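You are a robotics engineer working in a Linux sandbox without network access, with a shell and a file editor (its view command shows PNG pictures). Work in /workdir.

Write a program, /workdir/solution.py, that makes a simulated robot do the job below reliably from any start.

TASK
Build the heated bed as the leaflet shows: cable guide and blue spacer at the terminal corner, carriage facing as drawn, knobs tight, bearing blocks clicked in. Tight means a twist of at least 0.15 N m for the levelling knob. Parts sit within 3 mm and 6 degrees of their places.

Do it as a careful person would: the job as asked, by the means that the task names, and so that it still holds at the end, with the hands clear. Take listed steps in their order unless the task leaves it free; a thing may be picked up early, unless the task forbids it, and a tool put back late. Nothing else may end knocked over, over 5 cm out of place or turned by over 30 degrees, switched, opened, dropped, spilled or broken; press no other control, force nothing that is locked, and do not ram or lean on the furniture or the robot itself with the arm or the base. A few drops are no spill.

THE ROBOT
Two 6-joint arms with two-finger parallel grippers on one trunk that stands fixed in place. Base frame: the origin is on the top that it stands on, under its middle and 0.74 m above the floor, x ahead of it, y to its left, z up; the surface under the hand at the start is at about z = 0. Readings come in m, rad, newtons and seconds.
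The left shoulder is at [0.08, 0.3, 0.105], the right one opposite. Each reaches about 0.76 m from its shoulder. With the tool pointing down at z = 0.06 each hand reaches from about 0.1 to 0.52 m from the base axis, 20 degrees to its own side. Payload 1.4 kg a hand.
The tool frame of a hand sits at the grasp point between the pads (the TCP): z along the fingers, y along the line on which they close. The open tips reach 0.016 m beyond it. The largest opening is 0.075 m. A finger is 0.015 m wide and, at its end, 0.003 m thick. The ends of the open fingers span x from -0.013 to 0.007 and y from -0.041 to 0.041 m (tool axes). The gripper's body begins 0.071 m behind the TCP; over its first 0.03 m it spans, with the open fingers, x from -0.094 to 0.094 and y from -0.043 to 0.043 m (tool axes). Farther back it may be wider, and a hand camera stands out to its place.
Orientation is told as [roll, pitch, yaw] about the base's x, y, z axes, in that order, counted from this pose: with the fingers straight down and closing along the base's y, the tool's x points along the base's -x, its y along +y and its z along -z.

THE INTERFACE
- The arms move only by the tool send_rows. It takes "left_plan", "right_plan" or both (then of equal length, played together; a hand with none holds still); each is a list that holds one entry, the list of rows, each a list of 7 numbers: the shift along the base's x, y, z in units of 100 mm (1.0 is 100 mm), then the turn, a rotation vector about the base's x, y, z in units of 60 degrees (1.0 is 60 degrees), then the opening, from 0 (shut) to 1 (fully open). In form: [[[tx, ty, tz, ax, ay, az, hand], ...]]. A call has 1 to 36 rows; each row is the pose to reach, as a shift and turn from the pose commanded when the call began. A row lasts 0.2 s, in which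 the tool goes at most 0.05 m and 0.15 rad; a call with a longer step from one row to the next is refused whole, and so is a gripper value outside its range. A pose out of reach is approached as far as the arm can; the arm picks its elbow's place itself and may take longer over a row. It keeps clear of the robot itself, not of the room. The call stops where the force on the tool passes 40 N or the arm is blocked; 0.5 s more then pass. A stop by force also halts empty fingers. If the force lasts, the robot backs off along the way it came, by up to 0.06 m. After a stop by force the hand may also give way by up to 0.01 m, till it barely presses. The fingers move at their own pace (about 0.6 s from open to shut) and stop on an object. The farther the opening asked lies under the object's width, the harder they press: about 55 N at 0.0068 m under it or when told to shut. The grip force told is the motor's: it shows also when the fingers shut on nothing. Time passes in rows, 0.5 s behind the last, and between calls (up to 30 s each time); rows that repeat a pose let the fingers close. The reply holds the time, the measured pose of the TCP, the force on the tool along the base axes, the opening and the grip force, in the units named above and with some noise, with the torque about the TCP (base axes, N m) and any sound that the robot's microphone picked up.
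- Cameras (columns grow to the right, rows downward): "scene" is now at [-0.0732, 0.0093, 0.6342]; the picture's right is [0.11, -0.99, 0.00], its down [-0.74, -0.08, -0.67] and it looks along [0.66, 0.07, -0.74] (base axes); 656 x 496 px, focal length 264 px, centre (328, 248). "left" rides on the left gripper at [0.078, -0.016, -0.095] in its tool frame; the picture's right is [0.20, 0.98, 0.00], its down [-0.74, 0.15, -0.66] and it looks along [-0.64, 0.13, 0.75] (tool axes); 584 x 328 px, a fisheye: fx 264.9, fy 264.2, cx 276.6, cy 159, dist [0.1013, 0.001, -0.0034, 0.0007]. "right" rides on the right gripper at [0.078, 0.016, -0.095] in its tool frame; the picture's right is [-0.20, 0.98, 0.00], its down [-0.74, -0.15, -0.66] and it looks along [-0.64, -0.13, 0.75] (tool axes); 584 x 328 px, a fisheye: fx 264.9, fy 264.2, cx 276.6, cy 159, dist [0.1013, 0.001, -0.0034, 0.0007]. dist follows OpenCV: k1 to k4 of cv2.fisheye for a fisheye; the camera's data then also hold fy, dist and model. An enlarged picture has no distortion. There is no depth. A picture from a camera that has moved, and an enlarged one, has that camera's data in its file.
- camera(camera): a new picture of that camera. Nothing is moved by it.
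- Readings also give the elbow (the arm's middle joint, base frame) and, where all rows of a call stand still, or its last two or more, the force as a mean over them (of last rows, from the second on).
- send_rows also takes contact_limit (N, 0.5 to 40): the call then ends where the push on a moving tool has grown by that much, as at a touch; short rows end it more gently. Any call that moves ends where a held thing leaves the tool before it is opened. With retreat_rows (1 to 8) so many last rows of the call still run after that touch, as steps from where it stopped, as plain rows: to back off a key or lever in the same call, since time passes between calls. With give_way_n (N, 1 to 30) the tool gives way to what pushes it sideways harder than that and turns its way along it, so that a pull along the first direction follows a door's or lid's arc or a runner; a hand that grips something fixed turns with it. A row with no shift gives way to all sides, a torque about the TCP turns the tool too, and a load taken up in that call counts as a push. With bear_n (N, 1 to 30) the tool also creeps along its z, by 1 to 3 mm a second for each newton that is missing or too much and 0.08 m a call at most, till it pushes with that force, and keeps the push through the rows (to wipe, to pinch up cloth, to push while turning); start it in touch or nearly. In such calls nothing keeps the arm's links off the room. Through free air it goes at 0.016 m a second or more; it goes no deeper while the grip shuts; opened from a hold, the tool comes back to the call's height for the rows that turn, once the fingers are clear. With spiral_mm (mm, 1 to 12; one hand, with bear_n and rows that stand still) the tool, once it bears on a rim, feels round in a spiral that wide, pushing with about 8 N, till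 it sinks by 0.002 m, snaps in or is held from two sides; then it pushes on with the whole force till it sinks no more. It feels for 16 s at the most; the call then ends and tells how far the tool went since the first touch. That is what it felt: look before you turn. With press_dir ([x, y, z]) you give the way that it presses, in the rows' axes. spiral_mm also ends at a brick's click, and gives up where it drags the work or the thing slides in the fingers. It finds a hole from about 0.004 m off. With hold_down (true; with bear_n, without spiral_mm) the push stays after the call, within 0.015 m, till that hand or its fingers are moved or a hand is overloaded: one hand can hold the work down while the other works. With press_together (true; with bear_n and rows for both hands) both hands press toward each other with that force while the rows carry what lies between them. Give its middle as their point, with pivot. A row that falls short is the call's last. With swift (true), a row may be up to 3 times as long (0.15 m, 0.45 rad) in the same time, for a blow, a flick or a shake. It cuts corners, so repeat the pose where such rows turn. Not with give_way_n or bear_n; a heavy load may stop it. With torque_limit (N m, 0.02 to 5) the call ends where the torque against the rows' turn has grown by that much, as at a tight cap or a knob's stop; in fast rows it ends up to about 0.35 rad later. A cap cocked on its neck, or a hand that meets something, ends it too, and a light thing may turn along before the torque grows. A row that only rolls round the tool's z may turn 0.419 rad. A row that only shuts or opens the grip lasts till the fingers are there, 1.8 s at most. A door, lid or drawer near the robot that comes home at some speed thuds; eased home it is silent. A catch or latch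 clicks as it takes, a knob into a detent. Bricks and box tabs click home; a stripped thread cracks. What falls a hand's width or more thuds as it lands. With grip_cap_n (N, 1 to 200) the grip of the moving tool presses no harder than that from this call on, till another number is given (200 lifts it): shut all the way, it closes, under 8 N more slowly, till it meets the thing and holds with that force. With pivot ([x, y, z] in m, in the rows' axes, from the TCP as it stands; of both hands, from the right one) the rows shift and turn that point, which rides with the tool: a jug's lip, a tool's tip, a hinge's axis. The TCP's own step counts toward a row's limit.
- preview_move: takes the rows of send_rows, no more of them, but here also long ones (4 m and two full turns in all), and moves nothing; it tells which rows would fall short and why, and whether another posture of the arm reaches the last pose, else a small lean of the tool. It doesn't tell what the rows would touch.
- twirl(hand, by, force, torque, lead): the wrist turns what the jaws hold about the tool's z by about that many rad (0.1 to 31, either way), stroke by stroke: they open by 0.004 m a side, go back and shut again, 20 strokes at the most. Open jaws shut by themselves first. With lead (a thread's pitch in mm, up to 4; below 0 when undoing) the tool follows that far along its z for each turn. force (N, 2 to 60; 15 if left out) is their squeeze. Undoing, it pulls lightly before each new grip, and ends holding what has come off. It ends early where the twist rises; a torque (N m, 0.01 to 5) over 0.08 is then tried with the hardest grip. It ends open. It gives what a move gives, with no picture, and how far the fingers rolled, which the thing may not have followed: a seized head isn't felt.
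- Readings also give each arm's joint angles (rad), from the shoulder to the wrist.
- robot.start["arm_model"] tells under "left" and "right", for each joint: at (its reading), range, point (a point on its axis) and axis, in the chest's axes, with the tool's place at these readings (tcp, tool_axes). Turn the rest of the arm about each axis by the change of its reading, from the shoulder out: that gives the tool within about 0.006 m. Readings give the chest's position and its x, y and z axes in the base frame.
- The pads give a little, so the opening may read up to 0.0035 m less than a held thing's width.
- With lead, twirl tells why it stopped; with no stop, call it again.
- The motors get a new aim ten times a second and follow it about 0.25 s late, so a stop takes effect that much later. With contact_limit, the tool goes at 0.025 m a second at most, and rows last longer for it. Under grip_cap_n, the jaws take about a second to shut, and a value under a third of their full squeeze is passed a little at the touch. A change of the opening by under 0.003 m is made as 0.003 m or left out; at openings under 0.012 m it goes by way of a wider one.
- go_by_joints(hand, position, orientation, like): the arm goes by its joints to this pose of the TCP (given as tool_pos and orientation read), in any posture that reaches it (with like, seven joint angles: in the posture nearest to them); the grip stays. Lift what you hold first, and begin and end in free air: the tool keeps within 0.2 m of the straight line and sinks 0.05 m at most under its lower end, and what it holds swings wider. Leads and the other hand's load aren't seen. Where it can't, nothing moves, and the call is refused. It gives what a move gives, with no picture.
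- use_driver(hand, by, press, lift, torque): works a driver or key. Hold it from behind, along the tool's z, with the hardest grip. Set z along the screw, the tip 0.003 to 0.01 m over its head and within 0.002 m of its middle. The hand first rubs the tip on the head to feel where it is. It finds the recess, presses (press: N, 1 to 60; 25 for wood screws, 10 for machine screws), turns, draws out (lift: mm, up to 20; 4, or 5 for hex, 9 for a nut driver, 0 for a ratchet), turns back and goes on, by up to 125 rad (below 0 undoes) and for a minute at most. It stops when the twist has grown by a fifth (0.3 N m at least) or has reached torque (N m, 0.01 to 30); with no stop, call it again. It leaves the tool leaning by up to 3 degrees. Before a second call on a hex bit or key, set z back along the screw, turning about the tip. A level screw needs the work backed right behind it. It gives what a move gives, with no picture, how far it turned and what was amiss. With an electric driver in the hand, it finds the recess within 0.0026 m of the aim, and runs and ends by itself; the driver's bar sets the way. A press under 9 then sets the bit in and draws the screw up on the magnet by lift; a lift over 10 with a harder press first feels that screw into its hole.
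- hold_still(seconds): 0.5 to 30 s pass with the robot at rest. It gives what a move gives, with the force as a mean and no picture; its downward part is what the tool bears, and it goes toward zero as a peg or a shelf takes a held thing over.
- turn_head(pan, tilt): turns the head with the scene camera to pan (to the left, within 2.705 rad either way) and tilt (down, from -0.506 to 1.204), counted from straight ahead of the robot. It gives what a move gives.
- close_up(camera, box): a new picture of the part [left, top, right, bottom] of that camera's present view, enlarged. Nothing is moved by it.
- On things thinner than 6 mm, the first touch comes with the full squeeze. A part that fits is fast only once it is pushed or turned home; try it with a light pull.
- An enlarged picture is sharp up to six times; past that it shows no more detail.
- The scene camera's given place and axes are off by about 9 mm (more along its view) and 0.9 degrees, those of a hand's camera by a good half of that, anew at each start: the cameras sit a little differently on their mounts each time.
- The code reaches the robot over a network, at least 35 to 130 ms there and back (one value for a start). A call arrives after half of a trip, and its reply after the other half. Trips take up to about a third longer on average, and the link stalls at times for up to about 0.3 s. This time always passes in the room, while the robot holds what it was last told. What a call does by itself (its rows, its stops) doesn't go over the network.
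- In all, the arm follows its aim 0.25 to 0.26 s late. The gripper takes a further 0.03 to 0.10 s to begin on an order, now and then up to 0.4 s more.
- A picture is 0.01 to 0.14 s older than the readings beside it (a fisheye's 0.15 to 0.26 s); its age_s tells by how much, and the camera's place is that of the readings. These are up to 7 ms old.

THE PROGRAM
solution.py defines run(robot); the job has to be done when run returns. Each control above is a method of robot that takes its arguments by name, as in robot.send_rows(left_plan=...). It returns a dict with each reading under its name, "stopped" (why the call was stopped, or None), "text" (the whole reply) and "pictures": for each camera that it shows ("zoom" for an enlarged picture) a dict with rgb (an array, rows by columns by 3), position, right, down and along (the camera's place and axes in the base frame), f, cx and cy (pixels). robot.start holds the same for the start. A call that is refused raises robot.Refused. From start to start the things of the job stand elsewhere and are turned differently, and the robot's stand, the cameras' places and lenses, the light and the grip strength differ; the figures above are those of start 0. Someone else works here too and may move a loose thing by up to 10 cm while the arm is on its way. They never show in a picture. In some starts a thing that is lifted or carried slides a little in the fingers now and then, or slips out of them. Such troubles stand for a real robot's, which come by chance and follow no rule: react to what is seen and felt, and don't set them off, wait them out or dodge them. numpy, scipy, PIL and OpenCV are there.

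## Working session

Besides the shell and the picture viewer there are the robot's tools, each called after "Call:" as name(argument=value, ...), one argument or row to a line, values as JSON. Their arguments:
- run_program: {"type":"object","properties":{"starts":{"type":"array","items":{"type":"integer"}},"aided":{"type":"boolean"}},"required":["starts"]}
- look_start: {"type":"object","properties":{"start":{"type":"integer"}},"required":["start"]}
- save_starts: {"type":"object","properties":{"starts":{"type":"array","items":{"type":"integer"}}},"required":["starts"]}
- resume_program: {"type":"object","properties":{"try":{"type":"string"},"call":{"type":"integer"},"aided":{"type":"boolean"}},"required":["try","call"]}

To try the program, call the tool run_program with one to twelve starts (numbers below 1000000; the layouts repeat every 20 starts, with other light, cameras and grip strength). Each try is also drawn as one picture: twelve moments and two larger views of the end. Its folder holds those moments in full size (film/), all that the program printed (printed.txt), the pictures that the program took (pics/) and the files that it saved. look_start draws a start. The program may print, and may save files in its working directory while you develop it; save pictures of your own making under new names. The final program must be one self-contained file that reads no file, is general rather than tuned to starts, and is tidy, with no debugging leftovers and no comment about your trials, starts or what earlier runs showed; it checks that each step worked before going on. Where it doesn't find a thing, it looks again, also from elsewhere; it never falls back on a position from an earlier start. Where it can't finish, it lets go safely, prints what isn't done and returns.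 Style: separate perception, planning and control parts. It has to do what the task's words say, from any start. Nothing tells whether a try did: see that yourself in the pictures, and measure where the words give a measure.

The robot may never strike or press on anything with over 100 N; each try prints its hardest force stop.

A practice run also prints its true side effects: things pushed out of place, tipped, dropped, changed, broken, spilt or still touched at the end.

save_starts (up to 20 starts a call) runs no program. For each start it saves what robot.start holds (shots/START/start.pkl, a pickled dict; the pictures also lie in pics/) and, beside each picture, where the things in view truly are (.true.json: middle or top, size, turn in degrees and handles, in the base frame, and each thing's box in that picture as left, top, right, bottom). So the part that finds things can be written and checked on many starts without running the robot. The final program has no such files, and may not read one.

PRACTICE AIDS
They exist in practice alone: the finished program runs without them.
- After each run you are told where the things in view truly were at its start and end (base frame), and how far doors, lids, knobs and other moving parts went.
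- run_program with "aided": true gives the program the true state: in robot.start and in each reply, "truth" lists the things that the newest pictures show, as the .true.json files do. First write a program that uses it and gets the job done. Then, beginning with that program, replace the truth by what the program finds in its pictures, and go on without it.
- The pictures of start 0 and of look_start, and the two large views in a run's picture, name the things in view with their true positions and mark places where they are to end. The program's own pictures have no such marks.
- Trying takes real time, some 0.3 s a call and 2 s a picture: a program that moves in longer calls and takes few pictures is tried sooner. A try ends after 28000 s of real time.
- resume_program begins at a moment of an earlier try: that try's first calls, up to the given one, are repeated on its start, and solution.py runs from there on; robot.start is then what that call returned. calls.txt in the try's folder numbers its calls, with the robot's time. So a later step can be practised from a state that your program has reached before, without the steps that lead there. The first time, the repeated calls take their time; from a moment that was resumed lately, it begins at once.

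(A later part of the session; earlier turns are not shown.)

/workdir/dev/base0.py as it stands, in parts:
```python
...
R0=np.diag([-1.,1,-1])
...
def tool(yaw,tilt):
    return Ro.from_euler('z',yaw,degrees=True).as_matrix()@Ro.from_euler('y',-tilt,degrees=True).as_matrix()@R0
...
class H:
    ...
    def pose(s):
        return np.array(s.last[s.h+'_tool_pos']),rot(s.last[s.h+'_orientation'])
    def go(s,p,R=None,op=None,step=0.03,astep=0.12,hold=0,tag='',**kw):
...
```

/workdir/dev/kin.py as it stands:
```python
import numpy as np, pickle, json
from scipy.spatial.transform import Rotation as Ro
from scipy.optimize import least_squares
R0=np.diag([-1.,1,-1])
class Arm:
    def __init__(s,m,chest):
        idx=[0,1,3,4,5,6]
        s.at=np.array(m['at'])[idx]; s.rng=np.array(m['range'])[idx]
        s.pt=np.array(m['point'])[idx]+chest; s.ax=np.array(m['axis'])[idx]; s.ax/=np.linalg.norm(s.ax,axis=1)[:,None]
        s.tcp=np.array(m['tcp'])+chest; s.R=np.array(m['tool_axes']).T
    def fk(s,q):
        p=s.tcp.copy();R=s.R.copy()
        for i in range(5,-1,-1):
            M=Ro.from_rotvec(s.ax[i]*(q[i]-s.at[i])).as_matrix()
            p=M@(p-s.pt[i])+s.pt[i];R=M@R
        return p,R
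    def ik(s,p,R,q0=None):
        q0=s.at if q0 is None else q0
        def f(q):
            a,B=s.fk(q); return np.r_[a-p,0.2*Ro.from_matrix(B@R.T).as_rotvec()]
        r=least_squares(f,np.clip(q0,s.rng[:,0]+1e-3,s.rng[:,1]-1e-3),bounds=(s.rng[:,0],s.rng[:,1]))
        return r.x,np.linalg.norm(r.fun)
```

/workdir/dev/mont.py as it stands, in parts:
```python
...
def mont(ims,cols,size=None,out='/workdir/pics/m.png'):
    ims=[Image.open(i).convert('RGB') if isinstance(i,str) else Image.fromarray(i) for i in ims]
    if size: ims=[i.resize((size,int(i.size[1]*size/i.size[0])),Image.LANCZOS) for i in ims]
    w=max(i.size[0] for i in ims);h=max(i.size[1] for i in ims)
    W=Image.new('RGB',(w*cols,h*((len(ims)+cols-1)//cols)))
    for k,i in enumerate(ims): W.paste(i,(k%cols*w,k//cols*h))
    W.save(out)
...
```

View /workdir/pics/m.png

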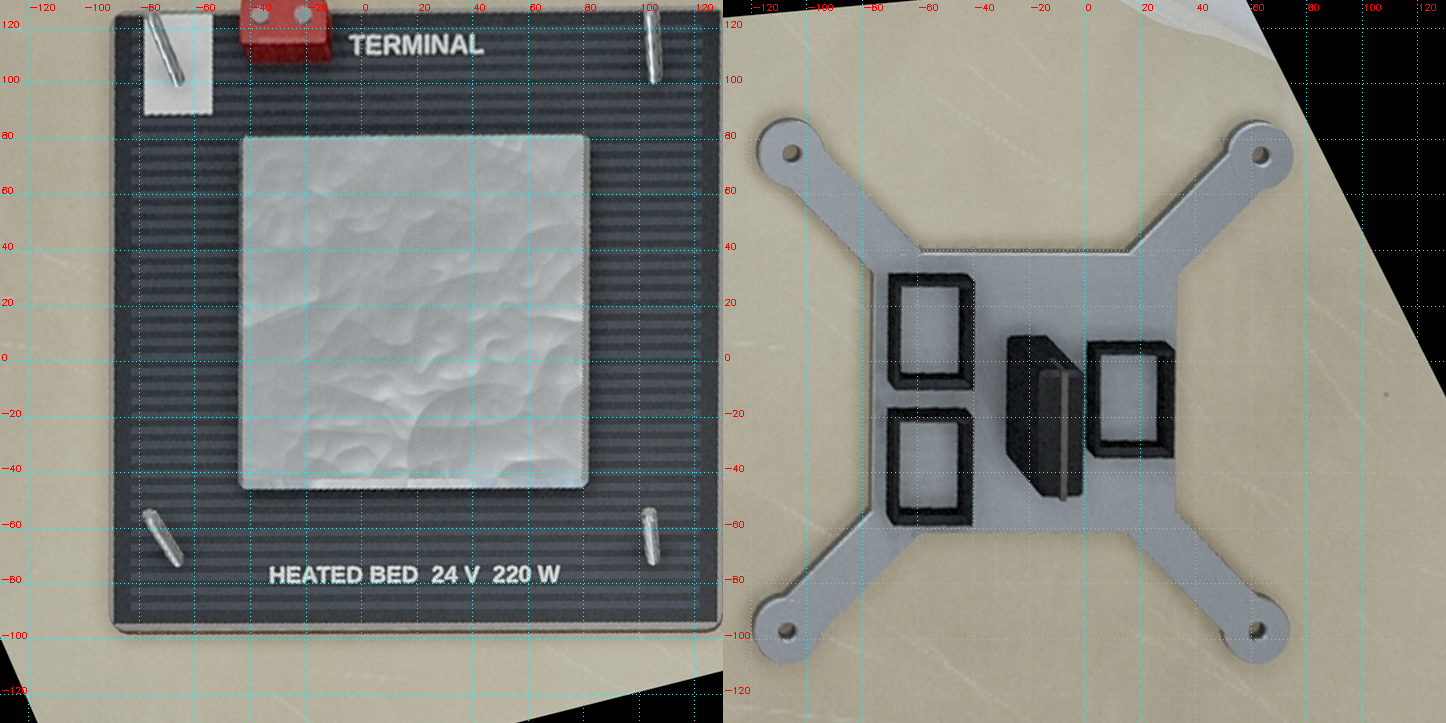

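```bash
cd /workdir; cat > dev/core0.py <<'EOF'
import numpy as np,cv2,pickle
from scipy.spatial.transform import Rotation as Ro
inv=np.linalg.inv
def Tm(p=(0,0,0),yaw=0,R=None):
    T=np.eye(4);c,s=np.cos(yaw),np.sin(yaw);T[:2,:2]=[[c,-s],[s,c]];T[:3,3]=p
    if R is not None:T[:3,:3]=R
    return T
def expo(x):
    return Tm(x[:3],R=Ro.from_rotvec(x[3:]).as_matrix())
def logo(T): return np.r_[T[:3,3],Ro.from_matrix(T[:3,:3]).as_rotvec()]
def ap(T,P): return np.asarray(P)@T[:3,:3].T+T[:3,3]
class Pic:
    def __init__(s,p):
        s.raw=p;s.rgb=p['rgb'].astype('f4');s.f=p['f'];s.c=np.array([p['cx'],p['cy']])-.5
        U,_,V=np.linalg.svd(np.c_[p['right'],p['down'],p['along']]);s.T=Tm(p['position'],R=U@V)
        s.h,s.w=s.rgb.shape[:2]
    def px(s,P): return s.f*P[...,:2]/np.maximum(P[...,2:],1e-3)+s.c
def seg(a,b,out,n):
    a,b=np.array(a,float),np.array(b,float);t=(np.arange(n)+.5)/n
    return np.c_[a+t[:,None]*(b-a),np.tile((b-a)/np.linalg.norm(b-a),(n,1)),np.tile(out,(n,1))]
def rect(x0,x1,y0,y1,z,step,trim=0):
    nx,ny=int((x1-x0)/step),int((y1-y0)/step);t=trim
    return [seg((x0+t,y0,z),(x1-t,y0,z),(0,-1,0),nx),seg((x1,y0+t,z),(x1,y1-t,z),(1,0,0),ny),seg((x0+t,y1,z),(x1-t,y1,z),(0,1,0),nx),seg((x0,y0+t,z),(x0,y1-t,z),(-1,0,0),ny)]
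def normals(pic,T,E):
    P=ap(T,E[:,:3]);uv=pic.px(P)
    t=pic.px(P+1e-4*E[:,3:6]@T[:3,:3].T)-uv;o=pic.px(P+1e-4*E[:,6:9]@T[:3,:3].T)-uv
    n=np.c_[t[:,1],-t[:,0]];n/=np.linalg.norm(n,axis=1)[:,None]+1e-12
    n*=np.where((n*o).sum(1)<0,-1,1)[:,None]
    return P,uv,n
def profile(pic,uv,n,S):
    t=np.c_[n[:,1],-n[:,0]];acc=0
    for k in(-1,0,1):
        q=(uv[:,None]+S[None,:,None]*n[:,None]+k*t[:,None]).astype('f4')
        acc=acc+cv2.remap(pic.rgb,q[...,0],q[...,1],cv2.INTER_LINEAR,borderMode=cv2.BORDER_REPLICATE)
    return acc/3
def search(pic,uv,n,reach,score,win=2):
    S=np.arange(-reach-win-1,reach+win+2.)
    pr=profile(pic,uv,n,S);K=2*reach+1;o=win+1
    a=sum(pr[:,o-k:o-k+K] for k in range(1,win+1))/win;b=sum(pr[:,o+k:o+k+K] for k in range(1,win+1))/win
    sc=score(a,b);i=np.argmax(sc*np.exp(-.5*(S[o:o+K]/(reach*.9))**2),1);r=np.arange(len(i))
    d=b[r,i]-a[r,i]
    w=np.einsum('nkc,nc->nk',pr[r[:,None],(i+o)[:,None]+np.arange(-2,3)],d)
    g=np.maximum(np.diff(w,axis=1),0)**2
    off=S[i+o]+(g*np.arange(-1.5,2)).sum(1)/(g.sum(1)+1e-9)
    return off,sc[r,i]
def solve(pic,T,X,tgt,n,w0,scale,prior=None,it=5):
    for _ in range(it):
        P=ap(T,X);r=((pic.px(P)-tgt)*n).sum(1)
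        g=pic.f/P[:,2:]*np.c_[n,-(n*P[:,:2]).sum(1)/P[:,2]]@T[:3,:3]
        J=np.c_[g,np.cross(X,g)]
        w=w0/(1+(r/scale)**2)**2/scale**2
        A=J.T@(J*w[:,None]);b=-J.T@(w*r)
        if prior is not None:
            T0,W=prior;e=logo(inv(T0)@T);A=A+W;b=b-W@e
        T=T@expo(np.linalg.solve(A+1e-6*np.eye(6),b))
    return T,r
lum=lambda c:c.mean(-1)
def draw(pic,T,E,z=1,col=(255,0,255),im=None):
    im=cv2.resize(pic.raw['rgb'],None,fx=z,fy=z,interpolation=cv2.INTER_CUBIC) if im is None else im
    P=ap(T,E[:,:3])
    for u in ((pic.px(P)+.5)*z-.5)[P[:,2]>.02]:
        i,j=int(round(u[0])),int(round(u[1]))
        if 0<=i<im.shape[1] and 0<=j<im.shape[0]: im[j,i]=col
    return im
EOF
cat > dev/t1.py <<'EOF'
import sys;sys.path.insert(0,'dev')
from core0 import *;from mont import mont
def fmask(run,h):
    a=np.stack([pickle.load(open(f'{run}/{h}{k:02d}.pkl','rb'))[0]['rgb'].max(-1) for k in range(24)]).max(0)
    m=(a<95).astype('u1');m[430:]=1
    m=cv2.morphologyEx(m,cv2.MORPH_CLOSE,np.ones((15,15)))
    return cv2.dilate(m,np.ones((11,11)))
OUT=np.vstack(rect(-.108,.108,-.108,.108,.004,.002,.004))
PAD=np.vstack(rect(-.062,.062,-.062,.062,.006,.002,.004))
def s_out(a,b): return np.maximum(np.log((lum(b)+15)/(lum(a)+15)),0)*(lum(a)<70)
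def s_wide(a,b): return s_out(a,b)*(b[...,0]>b[...,2]*1.1)
def s_pad(a,b): return s_out(b,a)*(a[...,0]<a[...,2]*1.15)
def fit(pic,T,mask,stages,sets):
    T0=T.copy()
    for reach,win in stages:
        X=[];G=[];N=[];W=[]
        for E,sc,wt in sets(win):
            P,uv,n=normals(pic,T,E)
            ok=(P[:,2]>.03)&(uv.min(1)>3)&(uv[:,0]<pic.w-4)&(uv[:,1]<pic.h-4)
            if not ok.any(): continue
            E,uv,n=E[ok],uv[ok],n[ok]
            off,s=search(pic,uv,n,reach,sc,win);g=uv+off[:,None]*n
            gi=np.clip(g.round().astype(int),0,[pic.w-1,pic.h-1])
            ok=(s>.3)&(mask[gi[:,1],gi[:,0]]==0)
            X.append(E[ok,:3]);G.append(g[ok]);N.append(n[ok]);W.append(np.full(ok.sum(),wt))
        X,G,N,W=map(np.concatenate,(X,G,N,W))
        T,r=solve(pic,T,X,G,N,W,max(reach/2.5,.7),(T0,np.diag([1/.02**2]*3+[1/.06**2]*3)))
    return T,r
sets=lambda win:[(OUT,s_wide if win>2 else s_out,1),(PAD,s_pad,.3)]
if __name__=='__main__':
  ims=[];res={}
  for run,c,yaw in(('runs/004_start0',[.337,.079,0],-98),('runs/004_start1',[.351,.042,0],-91)):
    B=Tm(c,np.radians(yaw))
    for h in('right','left'):
        m=fmask(run,h)
        for k in range(24):
            p,rd=pickle.load(open(f'{run}/{h}{k:02d}.pkl','rb'));pic=Pic(p)
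            T,r=fit(pic,inv(pic.T)@B,m,[(50,6),(35,6),(20,5),(10,4),(6,2),(4,2),(3,2)],sets)
            C=B@inv(T);res[run,h,k]=T
            if k<6:print(h,k,len(r),'%.2f'%np.median(abs(r)),np.round((C[:3,3]-pic.T[:3,3])*1000,1),np.round(np.degrees(Ro.from_matrix(C[:3,:3]@pic.T[:3,:3].T).as_rotvec()),1))
            if k<1: ims.append(draw(pic,T,np.vstack([OUT,PAD])))
  mont(ims,2);pickle.dump(res,open('dev/fit0.pkl','wb'))
EOF
python3 dev/t1.py
```

```text
right 0 538 0.32 [-20.4   9.6  -4. ] [ 3.4 -4.  -2.7]
right 1 522 0.25 [-19.2  12.5  -4.7] [ 3.1 -4.9 -2.5]
right 2 496 0.09 [-22.1  11.   -4.1] [ 2.9 -3.8 -2.4]
right 3 489 0.35 [-18.8   2.9  -0.4] [ 2.2 -3.4 -3. ]
right 4 399 0.06 [-22.8   6.4  -4.2] [ 2.7 -3.3 -2.4]
right 5 539 0.18 [-19.1   3.2  -1.6] [ 2.1 -3.  -2.4]
left 0 485 0.08 [ 6.4  2.9 -2.3] [ 0.3  0.7 -0.6]
left 1 394 0.12 [ 3.7  4.2 -1.3] [-0.4  0.3 -0.8]
left 2 513 0.13 [ 4.1 -3.5 -3.2] [ 0.4  0.4 -0.6]
left 3 540 0.10 [ 6.3  2.6 -1.1] [ 0.1  0.7 -1.3]
left 4 310 0.21 [ 3.5  4.  -0.7] [-0.3  0.3 -0.9]
left 5 557 0.12 [ 6.8  2.3 -1.9] [ 0.5  0.8 -0.7]
right 0 471 0.24 [-0.3 -2.  -2.1] [ 1.   0.3 -0.6]
right 1 429 0.16 [ 2.2 -2.1 -0.2] [ 0.1  0.3 -0.8]
right 2 430 0.11 [ 1.8 -2.4  0.9] [ 0.4  0.8 -0.7]
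right 3 418 0.19 [-3.6 -3.3 -2.1] [ 0.2  1.3 -1.2]
right 4 283 0.03 [-1.1  0.8  0.6] [ 0.5  1.2 -0.8]
right 5 510 0.22 [-3.2 -2.3 -1.3] [ 0.3  1.3 -0.6]
left 0 471 0.09 [ 3.6  5.1 -3.7] [0.6 1.8 1.5]
left 1 538 0.11 [ 2.5  3.3 -3.9] [0.8 1.1 1.8]
left 2 345 0.06 [ 2.3  2.7 -2.2] [0.1 2.2 1.2]
left 3 515 0.11 [ 3.6  3.  -3.9] [0.8 1.5 1.8]
left 4 510 0.08 [ 2.9  3.5 -3.1] [0.8 1.6 1.6]
left 5 563 0.32 [ 1.8  4.  -6.1] [-0.3  1.6  1. ]
```

```bash
cd /workdir; cat > dev/t2.py <<'EOF'
# joint-offset model of the arm error
import sys;sys.path.insert(0,'dev')
from core0 import *;from kin import Arm,R0
from scipy.optimize import least_squares
res=pickle.load(open('dev/fit0.pkl','rb'))
np.set_printoptions(precision=2,suppress=True,linewidth=170)
for s,(run,c,yaw) in enumerate((('runs/004_start0',[.337,.079,0],-98),('runs/004_start1',[.351,.042,0],-91))):
    st=pickle.load(open(f'shots/{s}/start.pkl','rb'));B=Tm(c,np.radians(yaw))
    for h in('right','left'):
        A=Arm(st['arm_model'][h],np.array(st['chest position']))
        D=[]
        for k in range(24):
            p,rd=pickle.load(open(f'{run}/{h}{k:02d}.pkl','rb'));pic=Pic(p)
            Tt=Tm(rd[h+'_tool_pos'],R=Ro.from_euler('xyz',rd[h+'_orientation']).as_matrix()@R0)
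            q=np.array(rd[h+'_joint angles'])[[0,1,3,4,5,6]]
            D.append((q,Tt,pic.T,B@inv(res[run,h,k])))
        M=np.array([logo(inv(d[1])@d[2]) for d in D]);print(run,h,'mount',M.mean(0)*[1e3,1e3,1e3,1,1,1],'sd',M.std(0)*1e3)
        FK=lambda q:(lambda a:Tm(a[0],R=a[1]))(A.fk(q))
        e=np.array([logo(inv(FK(d[0]))@d[1]) for d in D]);print(' fk vs read',e.mean(0)*1e3,e.std(0)*1e3)
        def f(x):
            r=[]
            for q,Tt,Tc,C in D:
                P=FK(q+x[:6])@inv(FK(q))@Tc@expo(x[6:12])
                r.append(logo(inv(P)@expo([*x[12:14],0,0,0,x[14]])@C)*[1e3,1e3,1e3,200,200,200])
            return np.r_[np.ravel(r),x[:6]/.05,x[6:9]/.004,x[9:12]/.007,x[12:14]/.0005,x[14]/.005]
        o=least_squares(f,np.zeros(15),loss='soft_l1');x=o.x
        print(' dq deg',np.degrees(x[:6]),'mount mm',x[6:9]*1e3,'deg',np.degrees(x[9:12]))
        r=f(x)[:144].reshape(-1,6);print(' resid mad mm',np.median(abs(r[:,:3]),0)*1.5,'deg',np.degrees(np.median(abs(r[:,3:]),0)*1.5/200))
EOF
python3 dev/t2.py
```

```text
runs/004_start0 right mount [ 77.94  15.79 -95.21  -0.51  -0.63   1.69] sd [0.25 0.2  0.15 1.19 1.01 0.54]
 fk vs read [-0.04 -0.   -0.1  -0.24  0.26 -0.19] [0.22 0.23 0.22 0.68 1.03 1.17]
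 dq deg [ 4.84  0.63  0.04 -4.77  1.97  2.75] mount mm [-1.87  0.71 -8.47] deg [-0.09  0.12  0.23]
 resid mad mm [1.28 1.02 1.31] deg [0.24 0.26 0.25]
runs/004_start0 left mount [ 78.46 -16.35 -95.06  -0.6   -0.49   1.3 ] sd [0.3  0.4  0.16 1.04 0.96 0.84]
 fk vs read [-0.07 -0.15 -0.15  0.37  0.03 -0.34] [0.24 0.23 0.23 1.16 0.95 1.18]
 dq deg [-0.31  0.04  1.19 -0.71 -0.21 -0.65] mount mm [1.63 5.66 2.56] deg [ 0.15 -0.13 -0.15]
 resid mad mm [0.54 0.41 0.45] deg [0.14 0.4  0.13]
runs/004_start1 right mount [ 77.86  16.63 -95.25  -0.52  -0.63   1.69] sd [0.31 0.2  0.19 0.87 0.94 0.58]
 fk vs read [ 0.15  0.   -0.05 -0.05 -0.01 -0.22] [0.23 0.31 0.22 1.1  1.29 0.81]
 dq deg [-0.75 -0.21  0.98 -0.03 -0.85  0.19] mount mm [1.97 1.71 0.72] deg [-0.34  0.3   0.19]
 resid mad mm [0.81 0.88 0.64] deg [0.18 0.24 0.1 ]
runs/004_start1 left mount [ 77.36 -15.53 -94.88  -0.6   -0.49   1.3 ] sd [0.53 0.29 0.2  0.9  0.86 0.5 ]
 fk vs read [-0.08 -0.01  0.01  0.1  -0.18 -0.11] [0.22 0.21 0.22 0.98 0.95 0.78]
 dq deg [-1.45 -0.56  1.35  0.42 -0.94  0.95] mount mm [ 1.34 -1.7   2.81] deg [0.37 0.55 0.28]
 resid mad mm [0.74 0.77 0.88] deg [0.09 0.27 0.2 ]
```

View /workdir/pics/m.png

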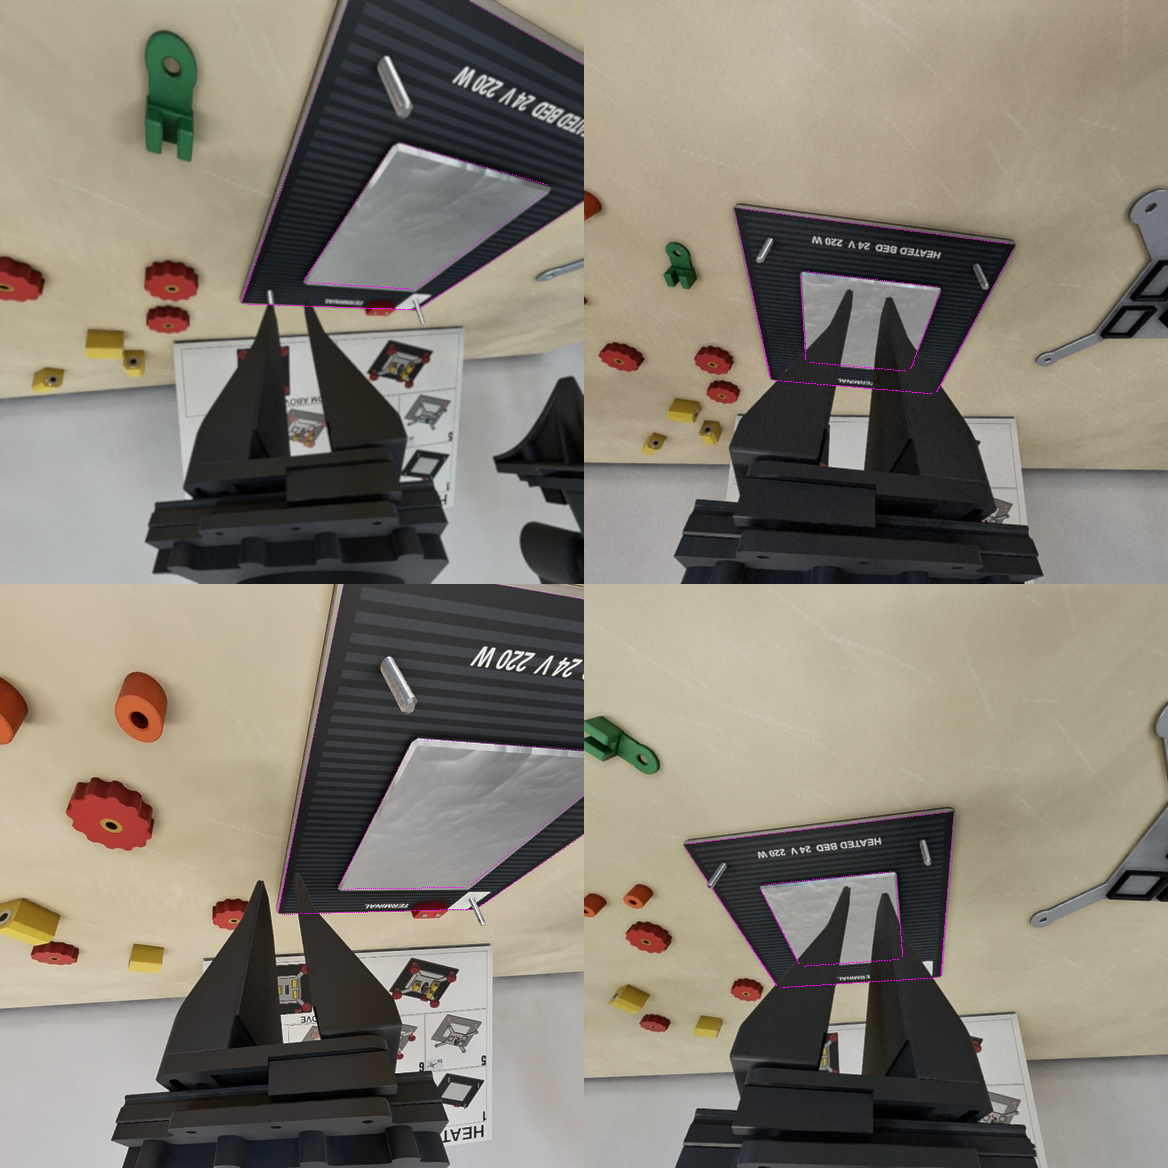

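```bash
cd /workdir; cat > dev/t3.py <<'EOF'
import sys;sys.path.insert(0,'dev')
from core0 import *;from kin import Arm,R0
import matplotlib
EOF
python3 dev/t3.py 2>&1 | tail -1
cat dev/base0.py > solution.py; sed -n '1,100p' dev/kin.py >> solution.py; cat >> solution.py <<'EOF'
def run(robot):
    st=robot.start;out=[]
    for h,sg in(('right',-1),('left',1)):
        hd=H(robot,h);A=Arm(st['arm_model'][h],np.array(st['chest position']))
        hd.go([0.35,0.05*sg,0.09],tool(-40*sg,12),hold=2)
        q0=A.ik(hd.pc,hd.Rc)[0]
        for j in range(6):
            amp=[0.012,0.012,0.012,0.02,0.02,0.02][j]
            for k in [1,2,3,4,5,4,3,2,1,0,-1,-2,-3,-4,-5,-4,-3,-2,-1,0]:
                q=q0.copy();q[j]+=k*amp/3
                p,R=A.fk(q);hd.go(p,R)
                out.append((h,j,k,q,A.ik(*hd.pose(),q0)[0]))
        hd.go([0.3,0.35*sg,0.12],tool(0,0))
    pickle.dump(out,open('log.pkl','wb'))
EOF
cat > dev/plot.py <<'EOF'
import numpy as np,cv2
def plot(series,w=300,h=220,title='',xr=None,yr=None,lines=True):
    im=np.full((h,w,3),255,'u1');al=np.vstack([np.c_[x,y] for x,y in series])
    x0,x1=xr or (al[:,0].min(),al[:,0].max());y0,y1=yr or (al[:,1].min(),al[:,1].max())
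    f=lambda x,y:(int(30+(x-x0)/(x1-x0+1e-12)*(w-40)),int(h-15-(y-y0)/(y1-y0+1e-12)*(h-30)))
    cv2.line(im,f(x0,0),f(x1,0),(200,200,200));cv2.line(im,f(0,y0),f(0,y1),(200,200,200))
    for k,(x,y) in enumerate(series):
        c=[(200,0,0),(0,0,200),(0,150,0),(200,120,0),(150,0,150),(0,150,150)][k%6]
        P=[f(a,b) for a,b in zip(x,y)]
        for i,p in enumerate(P):
            cv2.circle(im,p,2,c,-1)
            if i and lines:cv2.line(im,P[i-1],p,c)
    cv2.putText(im,f'{title} x[{x0:.3g},{x1:.3g}] y[{y0:.3g},{y1:.3g}]',(2,10),0,.35,(0,0,0))
    return im
EOF
```

```text
ModuleNotFoundError: No module named 'matplotlib'
```

Call:
run_program(
  starts=[0,2],
)

```text
start 0: the program ran to its end; ended at 197 s after 244 calls; force stops 0; side effects: none; picture: runs/006_start0/film.png
truly, at the start (base frame, m): heated bed middle [0.337, 0.079, 0.017], turned -98.0 degrees; cable guide middle [0.261, -0.076, 0.009], turned -102.0 degrees; short spacer middle [0.184, -0.162, 0.007], turned -26.0 degrees; tall spacer middle [0.236, -0.205, 0.009], turned 34.0 degrees; tall spacer middle [0.212, -0.121, 0.009], turned -67.0 degrees; tall spacer middle [0.301, -0.198, 0.009], turned 10.0 degrees; bed carriage middle [0.301, 0.373, 0.014], turned 91.0 degrees; levelling knob middle [0.306, -0.289, 0.007], turned -72.0 degrees; levelling knob middle [0.456, -0.113, 0.007], turned -100.0 degrees; levelling knob middle [0.389, -0.098, 0.007], turned -151.0 degrees; levelling knob middle [0.384, -0.204, 0.007], turned 29.0 degrees; bearing block middle [0.496, -0.182, 0.013], turned 165.0 degrees; bearing block middle [0.563, -0.173, 0.013], turned 79.0 degrees; bearing block middle [0.61, -0.293, 0.013], turned 43.0 degrees; leaflet middle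 [0.619, 0.09, 0.133], turned -90.0 degrees
truly, at the end (base frame, m): heated bed middle [0.337, 0.079, 0.017], turned -98.0 degrees; cable guide middle [0.261, -0.076, 0.009], turned -102.0 degrees; short spacer middle [0.184, -0.162, 0.007], turned -26.0 degrees; tall spacer middle [0.236, -0.205, 0.009], turned 34.0 degrees; tall spacer middle [0.212, -0.121, 0.009], turned -67.0 degrees; tall spacer middle [0.301, -0.198, 0.009], turned 10.0 degrees; bed carriage middle [0.301, 0.373, 0.014], turned 91.0 degrees; levelling knob middle [0.306, -0.289, 0.007], turned -72.0 degrees; levelling knob middle [0.456, -0.113, 0.007], turned -100.0 degrees; levelling knob middle [0.389, -0.098, 0.007], turned -151.0 degrees; levelling knob middle [0.384, -0.204, 0.007], turned 29.0 degrees; bearing block middle [0.496, -0.182, 0.013], turned 165.0 degrees; bearing block middle [0.563, -0.173, 0.013], turned 79.0 degrees; bearing block middle [0.61, -0.293, 0.013], turned 43.0 degrees; leaflet middle [0.619, 0.09, 0.133], turned -90.0 degrees

start 2: the program ran to its end; ended at 214 s after 244 calls; force stops 0; side effects: none; picture: runs/006_start2/film.png
truly, at the start (base frame, m): heated bed middle [0.296, 0.192, 0.017], turned -99.0 degrees; cable guide middle [0.162, -0.014, 0.009], turned 137.0 degrees; short spacer middle [0.116, -0.11, 0.007], turned -58.0 degrees; tall spacer middle [0.205, -0.108, 0.009], turned 39.0 degrees; tall spacer middle [0.224, -0.069, 0.009], turned 105.0 degrees; tall spacer middle [0.17, -0.067, 0.009], turned 162.0 degrees; bed carriage middle [0.261, 0.529, 0.014], turned 138.0 degrees; levelling knob middle [0.296, -0.262, 0.007], turned -8.0 degrees; levelling knob middle [0.275, 0.02, 0.007], turned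 -179.0 degrees; levelling knob middle [0.376, -0.134, 0.007], turned -96.0 degrees; levelling knob middle [0.347, -0.072, 0.007], turned -102.0 degrees; bearing block middle [0.368, 0.01, 0.013], turned 39.0 degrees; bearing block middle [0.546, -0.092, 0.013], turned -94.0 degrees; bearing block middle [0.474, -0.121, 0.013], turned 95.0 degrees; leaflet middle [0.578, 0.179, 0.133], turned -86.0 degrees
truly, at the end (base frame, m): heated bed middle [0.296, 0.192, 0.017], turned -99.0 degrees; cable guide middle [0.162, -0.014, 0.009], turned 137.0 degrees; short spacer middle [0.116, -0.11, 0.007], turned -58.0 degrees; tall spacer middle [0.205, -0.108, 0.009], turned 39.0 degrees; tall spacer middle [0.224, -0.069, 0.009], turned 105.0 degrees; tall spacer middle [0.17, -0.067, 0.009], turned 162.0 degrees; bed carriage middle [0.261, 0.529, 0.014], turned 138.0 degrees; levelling knob middle [0.296, -0.262, 0.007], turned -8.0 degrees; levelling knob middle [0.275, 0.02, 0.007], turned -179.0 degrees; levelling knob middle [0.376, -0.134, 0.007], turned -96.0 degrees; levelling knob middle [0.347, -0.072, 0.007], turned -102.0 degrees; bearing block middle [0.368, 0.01, 0.013], turned 39.0 degrees; bearing block middle [0.546, -0.092, 0.013], turned -94.0 degrees; bearing block middle [0.474, -0.121, 0.013], turned 95.0 degrees; leaflet middle [0.578, 0.179, 0.133], turned -86.0 degrees; filament guide middle [0.235, -0.752, 0.045], turned -90.0 degrees
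```

```bash
cd /workdir; python3 - <<'EOF'
import sys;sys.path.insert(0,'dev')
from plot import *;from mont import mont;import pickle
ims=[]
L=[pickle.load(open(f'runs/006_start{s}/log.pkl','rb')) for s in(0,2)]
for j in range(6):
    S=[]
    for l in L:
        for h in('right','left'):
            d=[x for x in l if x[0]==h and x[1]==j];q0=d[-1][3][j]
            S.append(([(x[3][j]-q0)*1e3 for x in d],[(x[4][j]-q0)*1e3 for x in d]))
    ims.append(plot(S,420,380,f'j{j} mrad'))
mont(ims,3)
EOF
```

```text
(no output)
```

View /workdir/pics/m.png

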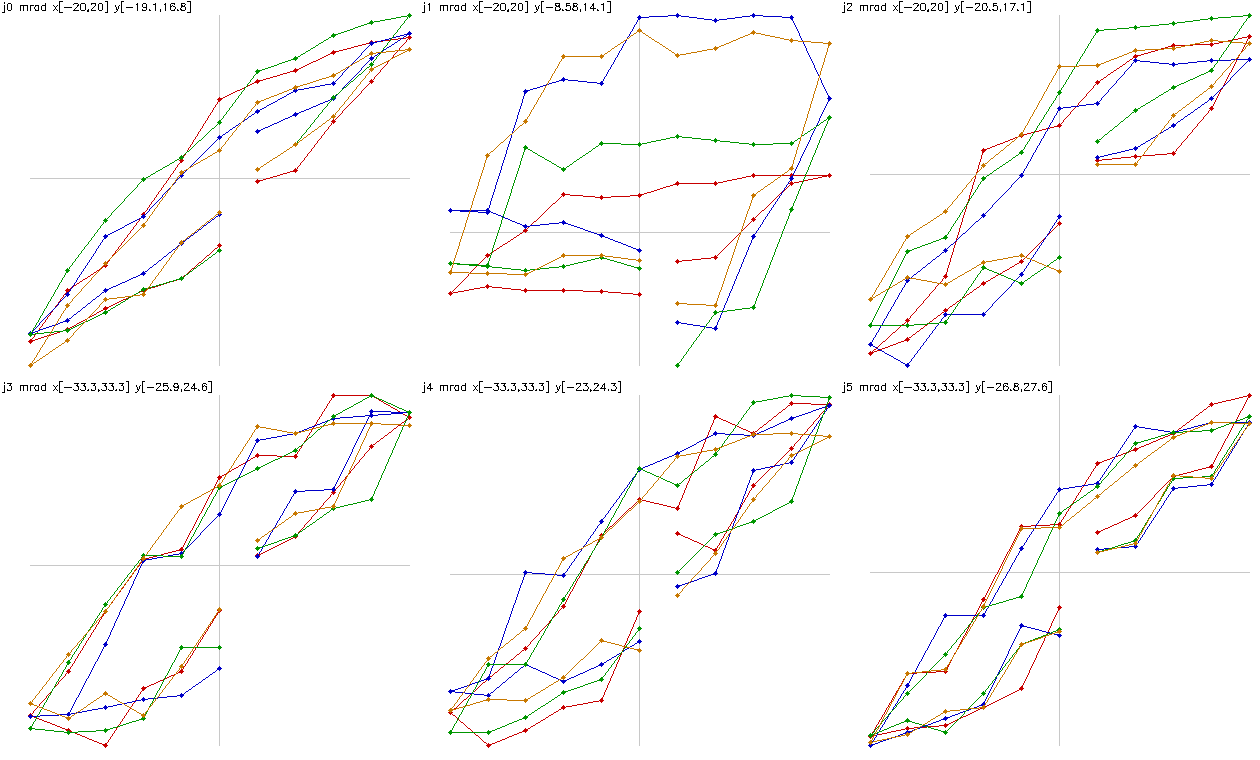

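```bash
cd /workdir; cat dev/base0.py > solution.py; cat dev/kin.py >> solution.py; cat >> solution.py <<'EOF'
def path(hd,poses,**kw):
    rows=[[*map(float,(p-hd.pc)*10),*map(float,Ro.from_matrix(R@hd.Rc.T).as_rotvec()/np.radians(60)),hd.open] for p,R in poses]
    hd.last=hd.r.send_rows(**{hd.h+'_plan':[rows]},**kw);hd.pc,hd.Rc=poses[-1]
def run(robot):
    st=robot.start;f=open('out.txt','w');np.set_printoptions(precision=1,suppress=True,linewidth=200,floatmode='fixed')
    Z=np.array([0,0,1.])
    for h,sg in(('right',-1),):
      hd=H(robot,h);A=Arm(st['arm_model'][h],np.array(st['chest position']))
      for P,R in(([0.45,-0.02,0.075],tool(35,18)),([0.25,-0.02,0.075],tool(20,5)),([0.22,-0.2,0.075],tool(80,10))):
        P=np.array(P)
        for mode in 'abdc':
            hd.go(P+[0,0,.03],R);hd.go(P,R);c=P.copy();E=[]
            for k in range(7):
                if mode=='a': path(hd,[(c+Z*z,R) for z in(.012,.025,.025,.02,.015,.01,.005,0)])
                if mode=='d': path(hd,[(c+Z*z,R) for z in(.015,.025,.025,.015,0)])
                if mode=='c': path(hd,[(c,R)])
                if mode=='b':
                    q0=A.ik(c,R)[0];d=np.array([6,15,9,10,10,8])*1e-3;p0,Q0=A.fk(q0)
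                    ps=[A.fk(q0+d*a*(-1)**i) for i,a in enumerate(np.linspace(2.6,0.6,14))]
                    path(hd,[(p-p0+c,Q@Q0.T@R) for p,Q in ps]+[(c,R)])
                e=hd.pose()[0]-P;E.append(e*1e3);c=c-e*(1 if k==0 else .6)
            print(mode,*E,file=f)
EOF
```

```text
(no output)
```

Call:
run_program(
  starts=[0],
)

```text
start 0: the program crashed; ended at 20 s after 12 calls; force stops 0; side effects: none; picture: runs/007_start0/film.png
truly, at the start (base frame, m): heated bed middle [0.337, 0.079, 0.017], turned -98.0 degrees; cable guide middle [0.261, -0.076, 0.009], turned -102.0 degrees; short spacer middle [0.184, -0.162, 0.007], turned -26.0 degrees; tall spacer middle [0.236, -0.205, 0.009], turned 34.0 degrees; tall spacer middle [0.212, -0.121, 0.009], turned -67.0 degrees; tall spacer middle [0.301, -0.198, 0.009], turned 10.0 degrees; bed carriage middle [0.301, 0.373, 0.014], turned 91.0 degrees; levelling knob middle [0.306, -0.289, 0.007], turned -72.0 degrees; levelling knob middle [0.456, -0.113, 0.007], turned -100.0 degrees; levelling knob middle [0.389, -0.098, 0.007], turned -151.0 degrees; levelling knob middle [0.384, -0.204, 0.007], turned 29.0 degrees; bearing block middle [0.496, -0.182, 0.013], turned 165.0 degrees; bearing block middle [0.563, -0.173, 0.013], turned 79.0 degrees; bearing block middle [0.61, -0.293, 0.013], turned 43.0 degrees; leaflet middle [0.619, 0.09, 0.133], turned -90.0 degrees
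truly, at the end (base frame, m): heated bed middle [0.337, 0.079, 0.017], turned -98.0 degrees; cable guide middle [0.261, -0.076, 0.009], turned -102.0 degrees; short spacer middle [0.184, -0.162, 0.007], turned -26.0 degrees; tall spacer middle [0.236, -0.205, 0.009], turned 34.0 degrees; tall spacer middle [0.212, -0.121, 0.009], turned -67.0 degrees; tall spacer middle [0.301, -0.198, 0.009], turned 10.0 degrees; bed carriage middle [0.301, 0.373, 0.014], turned 91.0 degrees; levelling knob middle [0.306, -0.289, 0.007], turned -72.0 degrees; levelling knob middle [0.456, -0.113, 0.007], turned -100.0 degrees; levelling knob middle [0.389, -0.098, 0.007], turned -151.0 degrees; levelling knob middle [0.384, -0.204, 0.007], turned 29.0 degrees; bearing block middle [0.496, -0.182, 0.013], turned 165.0 degrees; bearing block middle [0.563, -0.173, 0.013], turned 79.0 degrees; bearing block middle [0.61, -0.293, 0.013], turned 43.0 degrees; leaflet middle [0.619, 0.09, 0.133], turned -90.0 degrees
Traceback (most recent call last):
  File "solution.py", line 78, in run
    path(hd,[(p-p0+c,Q@Q0.T@R) for p,Q in ps]+[(c,R)])
    ~~~~^^^^^^^^^^^^^^^^^^^^^^^^^^^^^^^^^^^^^^^^^^^^^^
  File "solution.py", line 61, in path
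    hd.last=hd.r.send_rows(**{hd.h+'_plan':[rows]},**kw);hd.pc,hd.Rc=poses[-1]
            ~~~~~~~~~~~~~~^^^^^^^^^^^^^^^^^^^^^^^^^^^^^^
Refused: row 2 steps farther than a row can; nothing moved
```

```bash
cd /workdir; cat runs/007_start0/out.txt
```

```text
a [-1.7 -0.2 -1.3] [0.9 0.9 3.5] [-0.4  0.4 -0.7] [0.3 0.4 2.2] [-0.1 -0.9 -1.7] [ 0.0 -0.1  0.0] [-0.6  0.2 -0.8]
```

```bash
cd /workdir; sed -i 's/np.array(\[6,15,9,10,10,8\])/np.array([6,15,-9,-10,-10,8])/' solution.py
```

```text
(no output)
```

Call:
run_program(
  starts=[0],
  aided=true,
)

```text
start 0: the program ran to its end; ended at 194 s after 108 calls; force stops 0; side effects: none; picture: runs/008_start0/film.png
truly, at the start (base frame, m): heated bed middle [0.337, 0.079, 0.017], turned -98.0 degrees; cable guide middle [0.261, -0.076, 0.009], turned -102.0 degrees; short spacer middle [0.184, -0.162, 0.007], turned -26.0 degrees; tall spacer middle [0.236, -0.205, 0.009], turned 34.0 degrees; tall spacer middle [0.212, -0.121, 0.009], turned -67.0 degrees; tall spacer middle [0.301, -0.198, 0.009], turned 10.0 degrees; bed carriage middle [0.301, 0.373, 0.014], turned 91.0 degrees; levelling knob middle [0.306, -0.289, 0.007], turned -72.0 degrees; levelling knob middle [0.456, -0.113, 0.007], turned -100.0 degrees; levelling knob middle [0.389, -0.098, 0.007], turned -151.0 degrees; levelling knob middle [0.384, -0.204, 0.007], turned 29.0 degrees; bearing block middle [0.496, -0.182, 0.013], turned 165.0 degrees; bearing block middle [0.563, -0.173, 0.013], turned 79.0 degrees; bearing block middle [0.61, -0.293, 0.013], turned 43.0 degrees; leaflet middle [0.619, 0.09, 0.133], turned -90.0 degrees
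truly, at the end (base frame, m): heated bed middle [0.337, 0.079, 0.017], turned -98.0 degrees; cable guide middle [0.261, -0.076, 0.009], turned -102.0 degrees; short spacer middle [0.184, -0.162, 0.007], turned -26.0 degrees; tall spacer middle [0.236, -0.205, 0.009], turned 34.0 degrees; tall spacer middle [0.212, -0.121, 0.009], turned -67.0 degrees; tall spacer middle [0.301, -0.198, 0.009], turned 10.0 degrees; bed carriage middle [0.301, 0.373, 0.014], turned 91.0 degrees; levelling knob middle [0.306, -0.289, 0.007], turned -72.0 degrees; levelling knob middle [0.456, -0.113, 0.007], turned -100.0 degrees; levelling knob middle [0.389, -0.098, 0.007], turned -151.0 degrees; levelling knob middle [0.384, -0.204, 0.007], turned 29.0 degrees; bearing block middle [0.496, -0.182, 0.013], turned 165.0 degrees; bearing block middle [0.563, -0.173, 0.013], turned 79.0 degrees; bearing block middle [0.61, -0.293, 0.013], turned 43.0 degrees; leaflet middle [0.619, 0.09, 0.133], turned -90.0 degrees
```

```bash
cd /workdir; cat runs/008_start0/out.txt
```

```text
a [-1.6  0.0  0.2] [0.3 0.3 2.4] [ 0.0 -0.4 -1.3] [ 0.4 -0.1  1.6] [ 0.3 -0.1  0.7] [-0.9 -0.2 -2.0] [-0.8 -0.2 -0.9]
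b [-0.9 -0.1 -2.9] [-0.7  0.4  0.1] [ 0.6 -1.2  0.0] [-0.1 -1.2  1.4] [ 1.1  0.2 -0.8] [-0.1  1.8 -0.6] [-0.4  0.6  1.8]
d [0.0 0.2 2.2] [-0.1  0.3  0.2] [-1.6 -0.5 -3.1] [-1.1 -1.7 -1.4] [1.6 0.1 5.5] [1.4 1.0 1.6] [-0.1  0.3 -1.8]
c [ 0.5 -0.8  0.4] [-1.1  0.0 -0.9] [-0.7 -0.7 -0.7] [-0.5 -0.6 -0.7] [-0.8  0.0 -0.6] [-0.3 -0.1 -0.1] [-0.3 -0.1 -0.1]
a [ 0.5 -0.8  1.4] [0.7 0.2 1.2] [-0.1  0.1 -0.8] [-0.1 -0.1  0.1] [-0.2  1.0  1.0] [-0.2 -0.3 -0.1] [-0.8 -0.6 -1.3]
b [-0.5 -0.5 -0.8] [1.1 1.3 0.3] [-0.2 -1.4 -1.0] [ 0.2  1.0 -0.4] [-0.7 -0.6 -0.2] [0.7 0.0 1.0] [-0.9  0.2 -0.4]
d [0.8 1.3 3.4] [-1.9 -1.7 -3.4] [0.5 0.3 0.1] [-0.9 -0.3 -0.1] [0.6 0.0 1.1] [1.0 1.0 0.9] [-0.2 -0.2 -0.4]
c [-0.3 -1.1  0.8] [-0.4 -0.9  0.7] [-0.1 -0.5  0.8] [-0.1  0.0  0.6] [-0.1  0.0  0.6] [-0.1  0.0  0.6] [-0.2  0.1  0.5]
a [ 0.2 -1.4  1.2] [ 0.8 -0.1  1.5] [ 0.0 -0.3 -0.1] [1.2 0.3 1.4] [-0.4  0.4 -0.3] [0.0 0.1 0.1] [-0.7  0.0 -0.7]
b [ 0.3 -0.5 -0.5] [-0.5  0.3  0.2] [-0.4  0.1 -0.3] [ 0.5 -0.6 -0.4] [-0.5  0.8  0.8] [ 0.8 -0.2  0.9] [-0.2  0.2 -0.5]
d [-0.3  0.2  2.7] [ 0.1  0.7 -1.3] [-0.4 -0.8  0.1] [0.4 0.3 0.7] [-0.8 -0.3 -0.3] [ 0.7 -0.3  0.2] [2.1 0.8 1.6]
c [ 0.1 -1.1  1.1] [ 0.5 -0.3  1.1] [0.0 0.0 0.2] [ 0.0 -0.1  0.2] [-0.1 -0.1  0.2] [-0.1 -0.1  0.1] [-0.2 -0.1  0.1]
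```

```bash
cd /workdir; cat >> dev/core0.py <<'EOF'
def circle(c,r,n,sign=1,a0=0,a1=2*np.pi,tilt=0):
    a=a0+(np.arange(n)+.5)/n*(a1-a0);u=np.c_[np.cos(a),np.sin(a),0*a]
    return np.c_[c+r*u,np.c_[-u[:,1],u[:,0],0*a],sign*u]
def sides(c,r,z0,z1,eye,n):
    d=eye[:2]-np.array(c[:2]);b=np.arctan2(d[1],d[0]);h=np.arccos(min(r/np.hypot(*d),1));o=[]
    for s in(-1,1):
        u=np.array([np.cos(b+s*h),np.sin(b+s*h),0]);p=np.array([c[0],c[1],0])+r*u
        o.append(seg(p+[0,0,z0],p+[0,0,z1],u,n))
    return np.vstack(o)
def bundle(views,g0,model,rounds=(3,2,2),fix=(),thr=.25,prior=None):
    """views: list of [pic,T,mask]; model(g,eye)->list of (E,score,weight)"""
    names=[k for k in g0 if k not in fix];g=dict(g0)
    for reach in rounds:
        M=[]
        for pic,T,mask in views:
            eye=inv(T)[:3,3];S=model(g,eye);E=np.vstack([s[0] for s in S]);P,uv,n=normals(pic,T,E)
            ok=(P[:,2]>.03)&(uv.min(1)>3)&(uv[:,0]<pic.w-4)&(uv[:,1]<pic.h-4);G=uv.copy();W=np.zeros(len(E));i=0
            for e,sc,wt in S:
                sl=slice(i,i+len(e));i+=len(e)
                if not len(e):continue
                off,s=search(pic,np.clip(uv[sl],-50,900),n[sl],reach,sc);G[sl]+=off[:,None]*n[sl];W[sl]=wt*(s>thr)
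            gi=np.clip(G.round().astype(int),0,[pic.w-1,pic.h-1])
            if mask is not None: ok&=mask[gi[:,1],gi[:,0]]==0
            ok&=W>0;M.append((ok,G[ok],n[ok],W[ok],eye))
        for it in range(4):
            A=np.zeros((len(names),)*2);b=np.zeros(len(names));R=[];back=[]
            for v,(ok,G,n,W,eye) in zip(views,M):
                pic,T=v[:2];X=lambda g:np.vstack([s[0] for s in model(g,eye)])[ok,:3]
                res=lambda T,X:((pic.px(ap(T,X))-G)*n).sum(1);X0=X(g);r=res(T,X0);R.append(r)
                Jg=np.array([(res(T,X({**g,k:g[k]+.01}))-r)/.01 for k in names]).T
                Jp=np.array([(res(T@expo(e*1e-5),X0)-r)/1e-5 for e in np.eye(6)]).T
                w=W/(1+(r/.6)**2)**2;Hi=inv(Jp.T@(Jp*w[:,None])+np.eye(6)*1e-2+(0 if prior is None else prior));C=Jg.T@(Jp*w[:,None]);gp=Jp.T@(w*r)
                A+=Jg.T@(Jg*w[:,None])-C@Hi@C.T;b+=Jg.T@(w*r)-C@Hi@gp;back.append((Hi,C,gp))
            d=-np.linalg.solve(A+1e-2*np.eye(len(names)),b)
            for v,(Hi,C,gp) in zip(views,back): v[1]=v[1]@expo(-Hi@(gp+C.T@d))
            for k,x in zip(names,d): g[k]+=x
    sd=np.sqrt(np.diag(inv(A+1e-2*np.eye(len(names)))))*.4
    print('median',np.median(abs(np.concatenate(R))).round(3),' '.join(f'{k}={g[k]:.2f}±{s:.2f}' for k,s in zip(names,sd)))
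    return g
EOF
cat > dev/t4.py <<'EOF'
import sys;sys.path.insert(0,'dev')
from t1 import *
res=pickle.load(open('dev/fit0.pkl','rb'));views=[]
for run in('runs/004_start0','runs/004_start1'):
    for h in('right','left'):
        m=fmask(run,h)
        for k in range(24): views.append([Pic(pickle.load(open(f'{run}/{h}{k:02d}.pkl','rb'))[0]),res[run,h,k],m])
s_br=lambda a,b:s_out(b,a)
def R(x0,x1,y0,y1,z,n,t):
    return [seg((x0+t,y0,z),(x1-t,y0,z),(0,-1,0),n),seg((x1,y0+t,z),(x1,y1-t,z),(1,0,0),n),seg((x0+t,y1,z),(x1-t,y1,z),(0,1,0),n),seg((x0,y0+t,z),(x0,y1-t,z),(-1,0,0),n)]
def model(g,eye):
    g={k:v/1e3 for k,v in g.items()};S=[]
    for nm,sc in(('o',s_out),('p',s_pad)):
        N=R(-g[nm+'n'],g[nm+'n'],-g[nm+'n'],g[nm+'n'],g[nm+'nz'],60,.004);F=R(-g[nm+'f'],g[nm+'f'],-g[nm+'f'],g[nm+'f'],g[nm+'fz'],60,.004)
        for a,b in zip(N,F):
            d=eye-a[0,:3];t=d@a[0,6:9]/d[2]
            S.append((a if t>0 else b,sc,1 if abs(t)>.15 else 0))
    w=R(g['wx0'],g['wx1'],g['wy0'],.108,g['onz'],12,.002);S+=[(w[i],s_br,1) for i in(0,1,3)]
    for x in(-1,1):
        for y in(-1,1): S.append((sides((x*g['s'],y*g['s']),g['r'],.008,.030,eye,14),s_br,1))
    return S
g0=dict(on=108,onz=4,of=108,ofz=4,pn=62,pnz=5,pf=62,pfz=7,wx0=-97.5,wx1=-72.5,wy0=73,s=85,r=2.4)
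for sub in(views[:48],views[48:],views): g=bundle(sub,g0,model,fix=('s','onz'))
pickle.dump([v[1] for v in views],open('dev/fit1.pkl','wb'))
EOF
python3 dev/t4.py
```

```text
median 0.099 on=107.89±0.02 of=107.95±0.02 ofz=4.23±0.04 pn=62.09±0.02 pnz=7.41±0.04 pf=60.52±0.02 pfz=10.01±0.04 wx0=-97.37±0.03 wx1=-72.77±0.03 wy0=72.78±0.04 r=2.54±0.01
median 0.069 on=108.05±0.02 of=107.93±0.02 ofz=4.25±0.03 pn=62.07±0.02 pnz=7.48±0.05 pf=60.66±0.02 pfz=9.49±0.04 wx0=-97.18±0.03 wx1=-72.89±0.02 wy0=72.96±0.04 r=2.50±0.01
median 0.096 on=107.97±0.01 of=107.97±0.01 ofz=4.20±0.03 pn=62.05±0.01 pnz=7.37±0.03 pf=60.63±0.02 pfz=9.67±0.03 wx0=-97.24±0.02 wx1=-72.85±0.02 wy0=72.91±0.03 r=2.51±0.00
```

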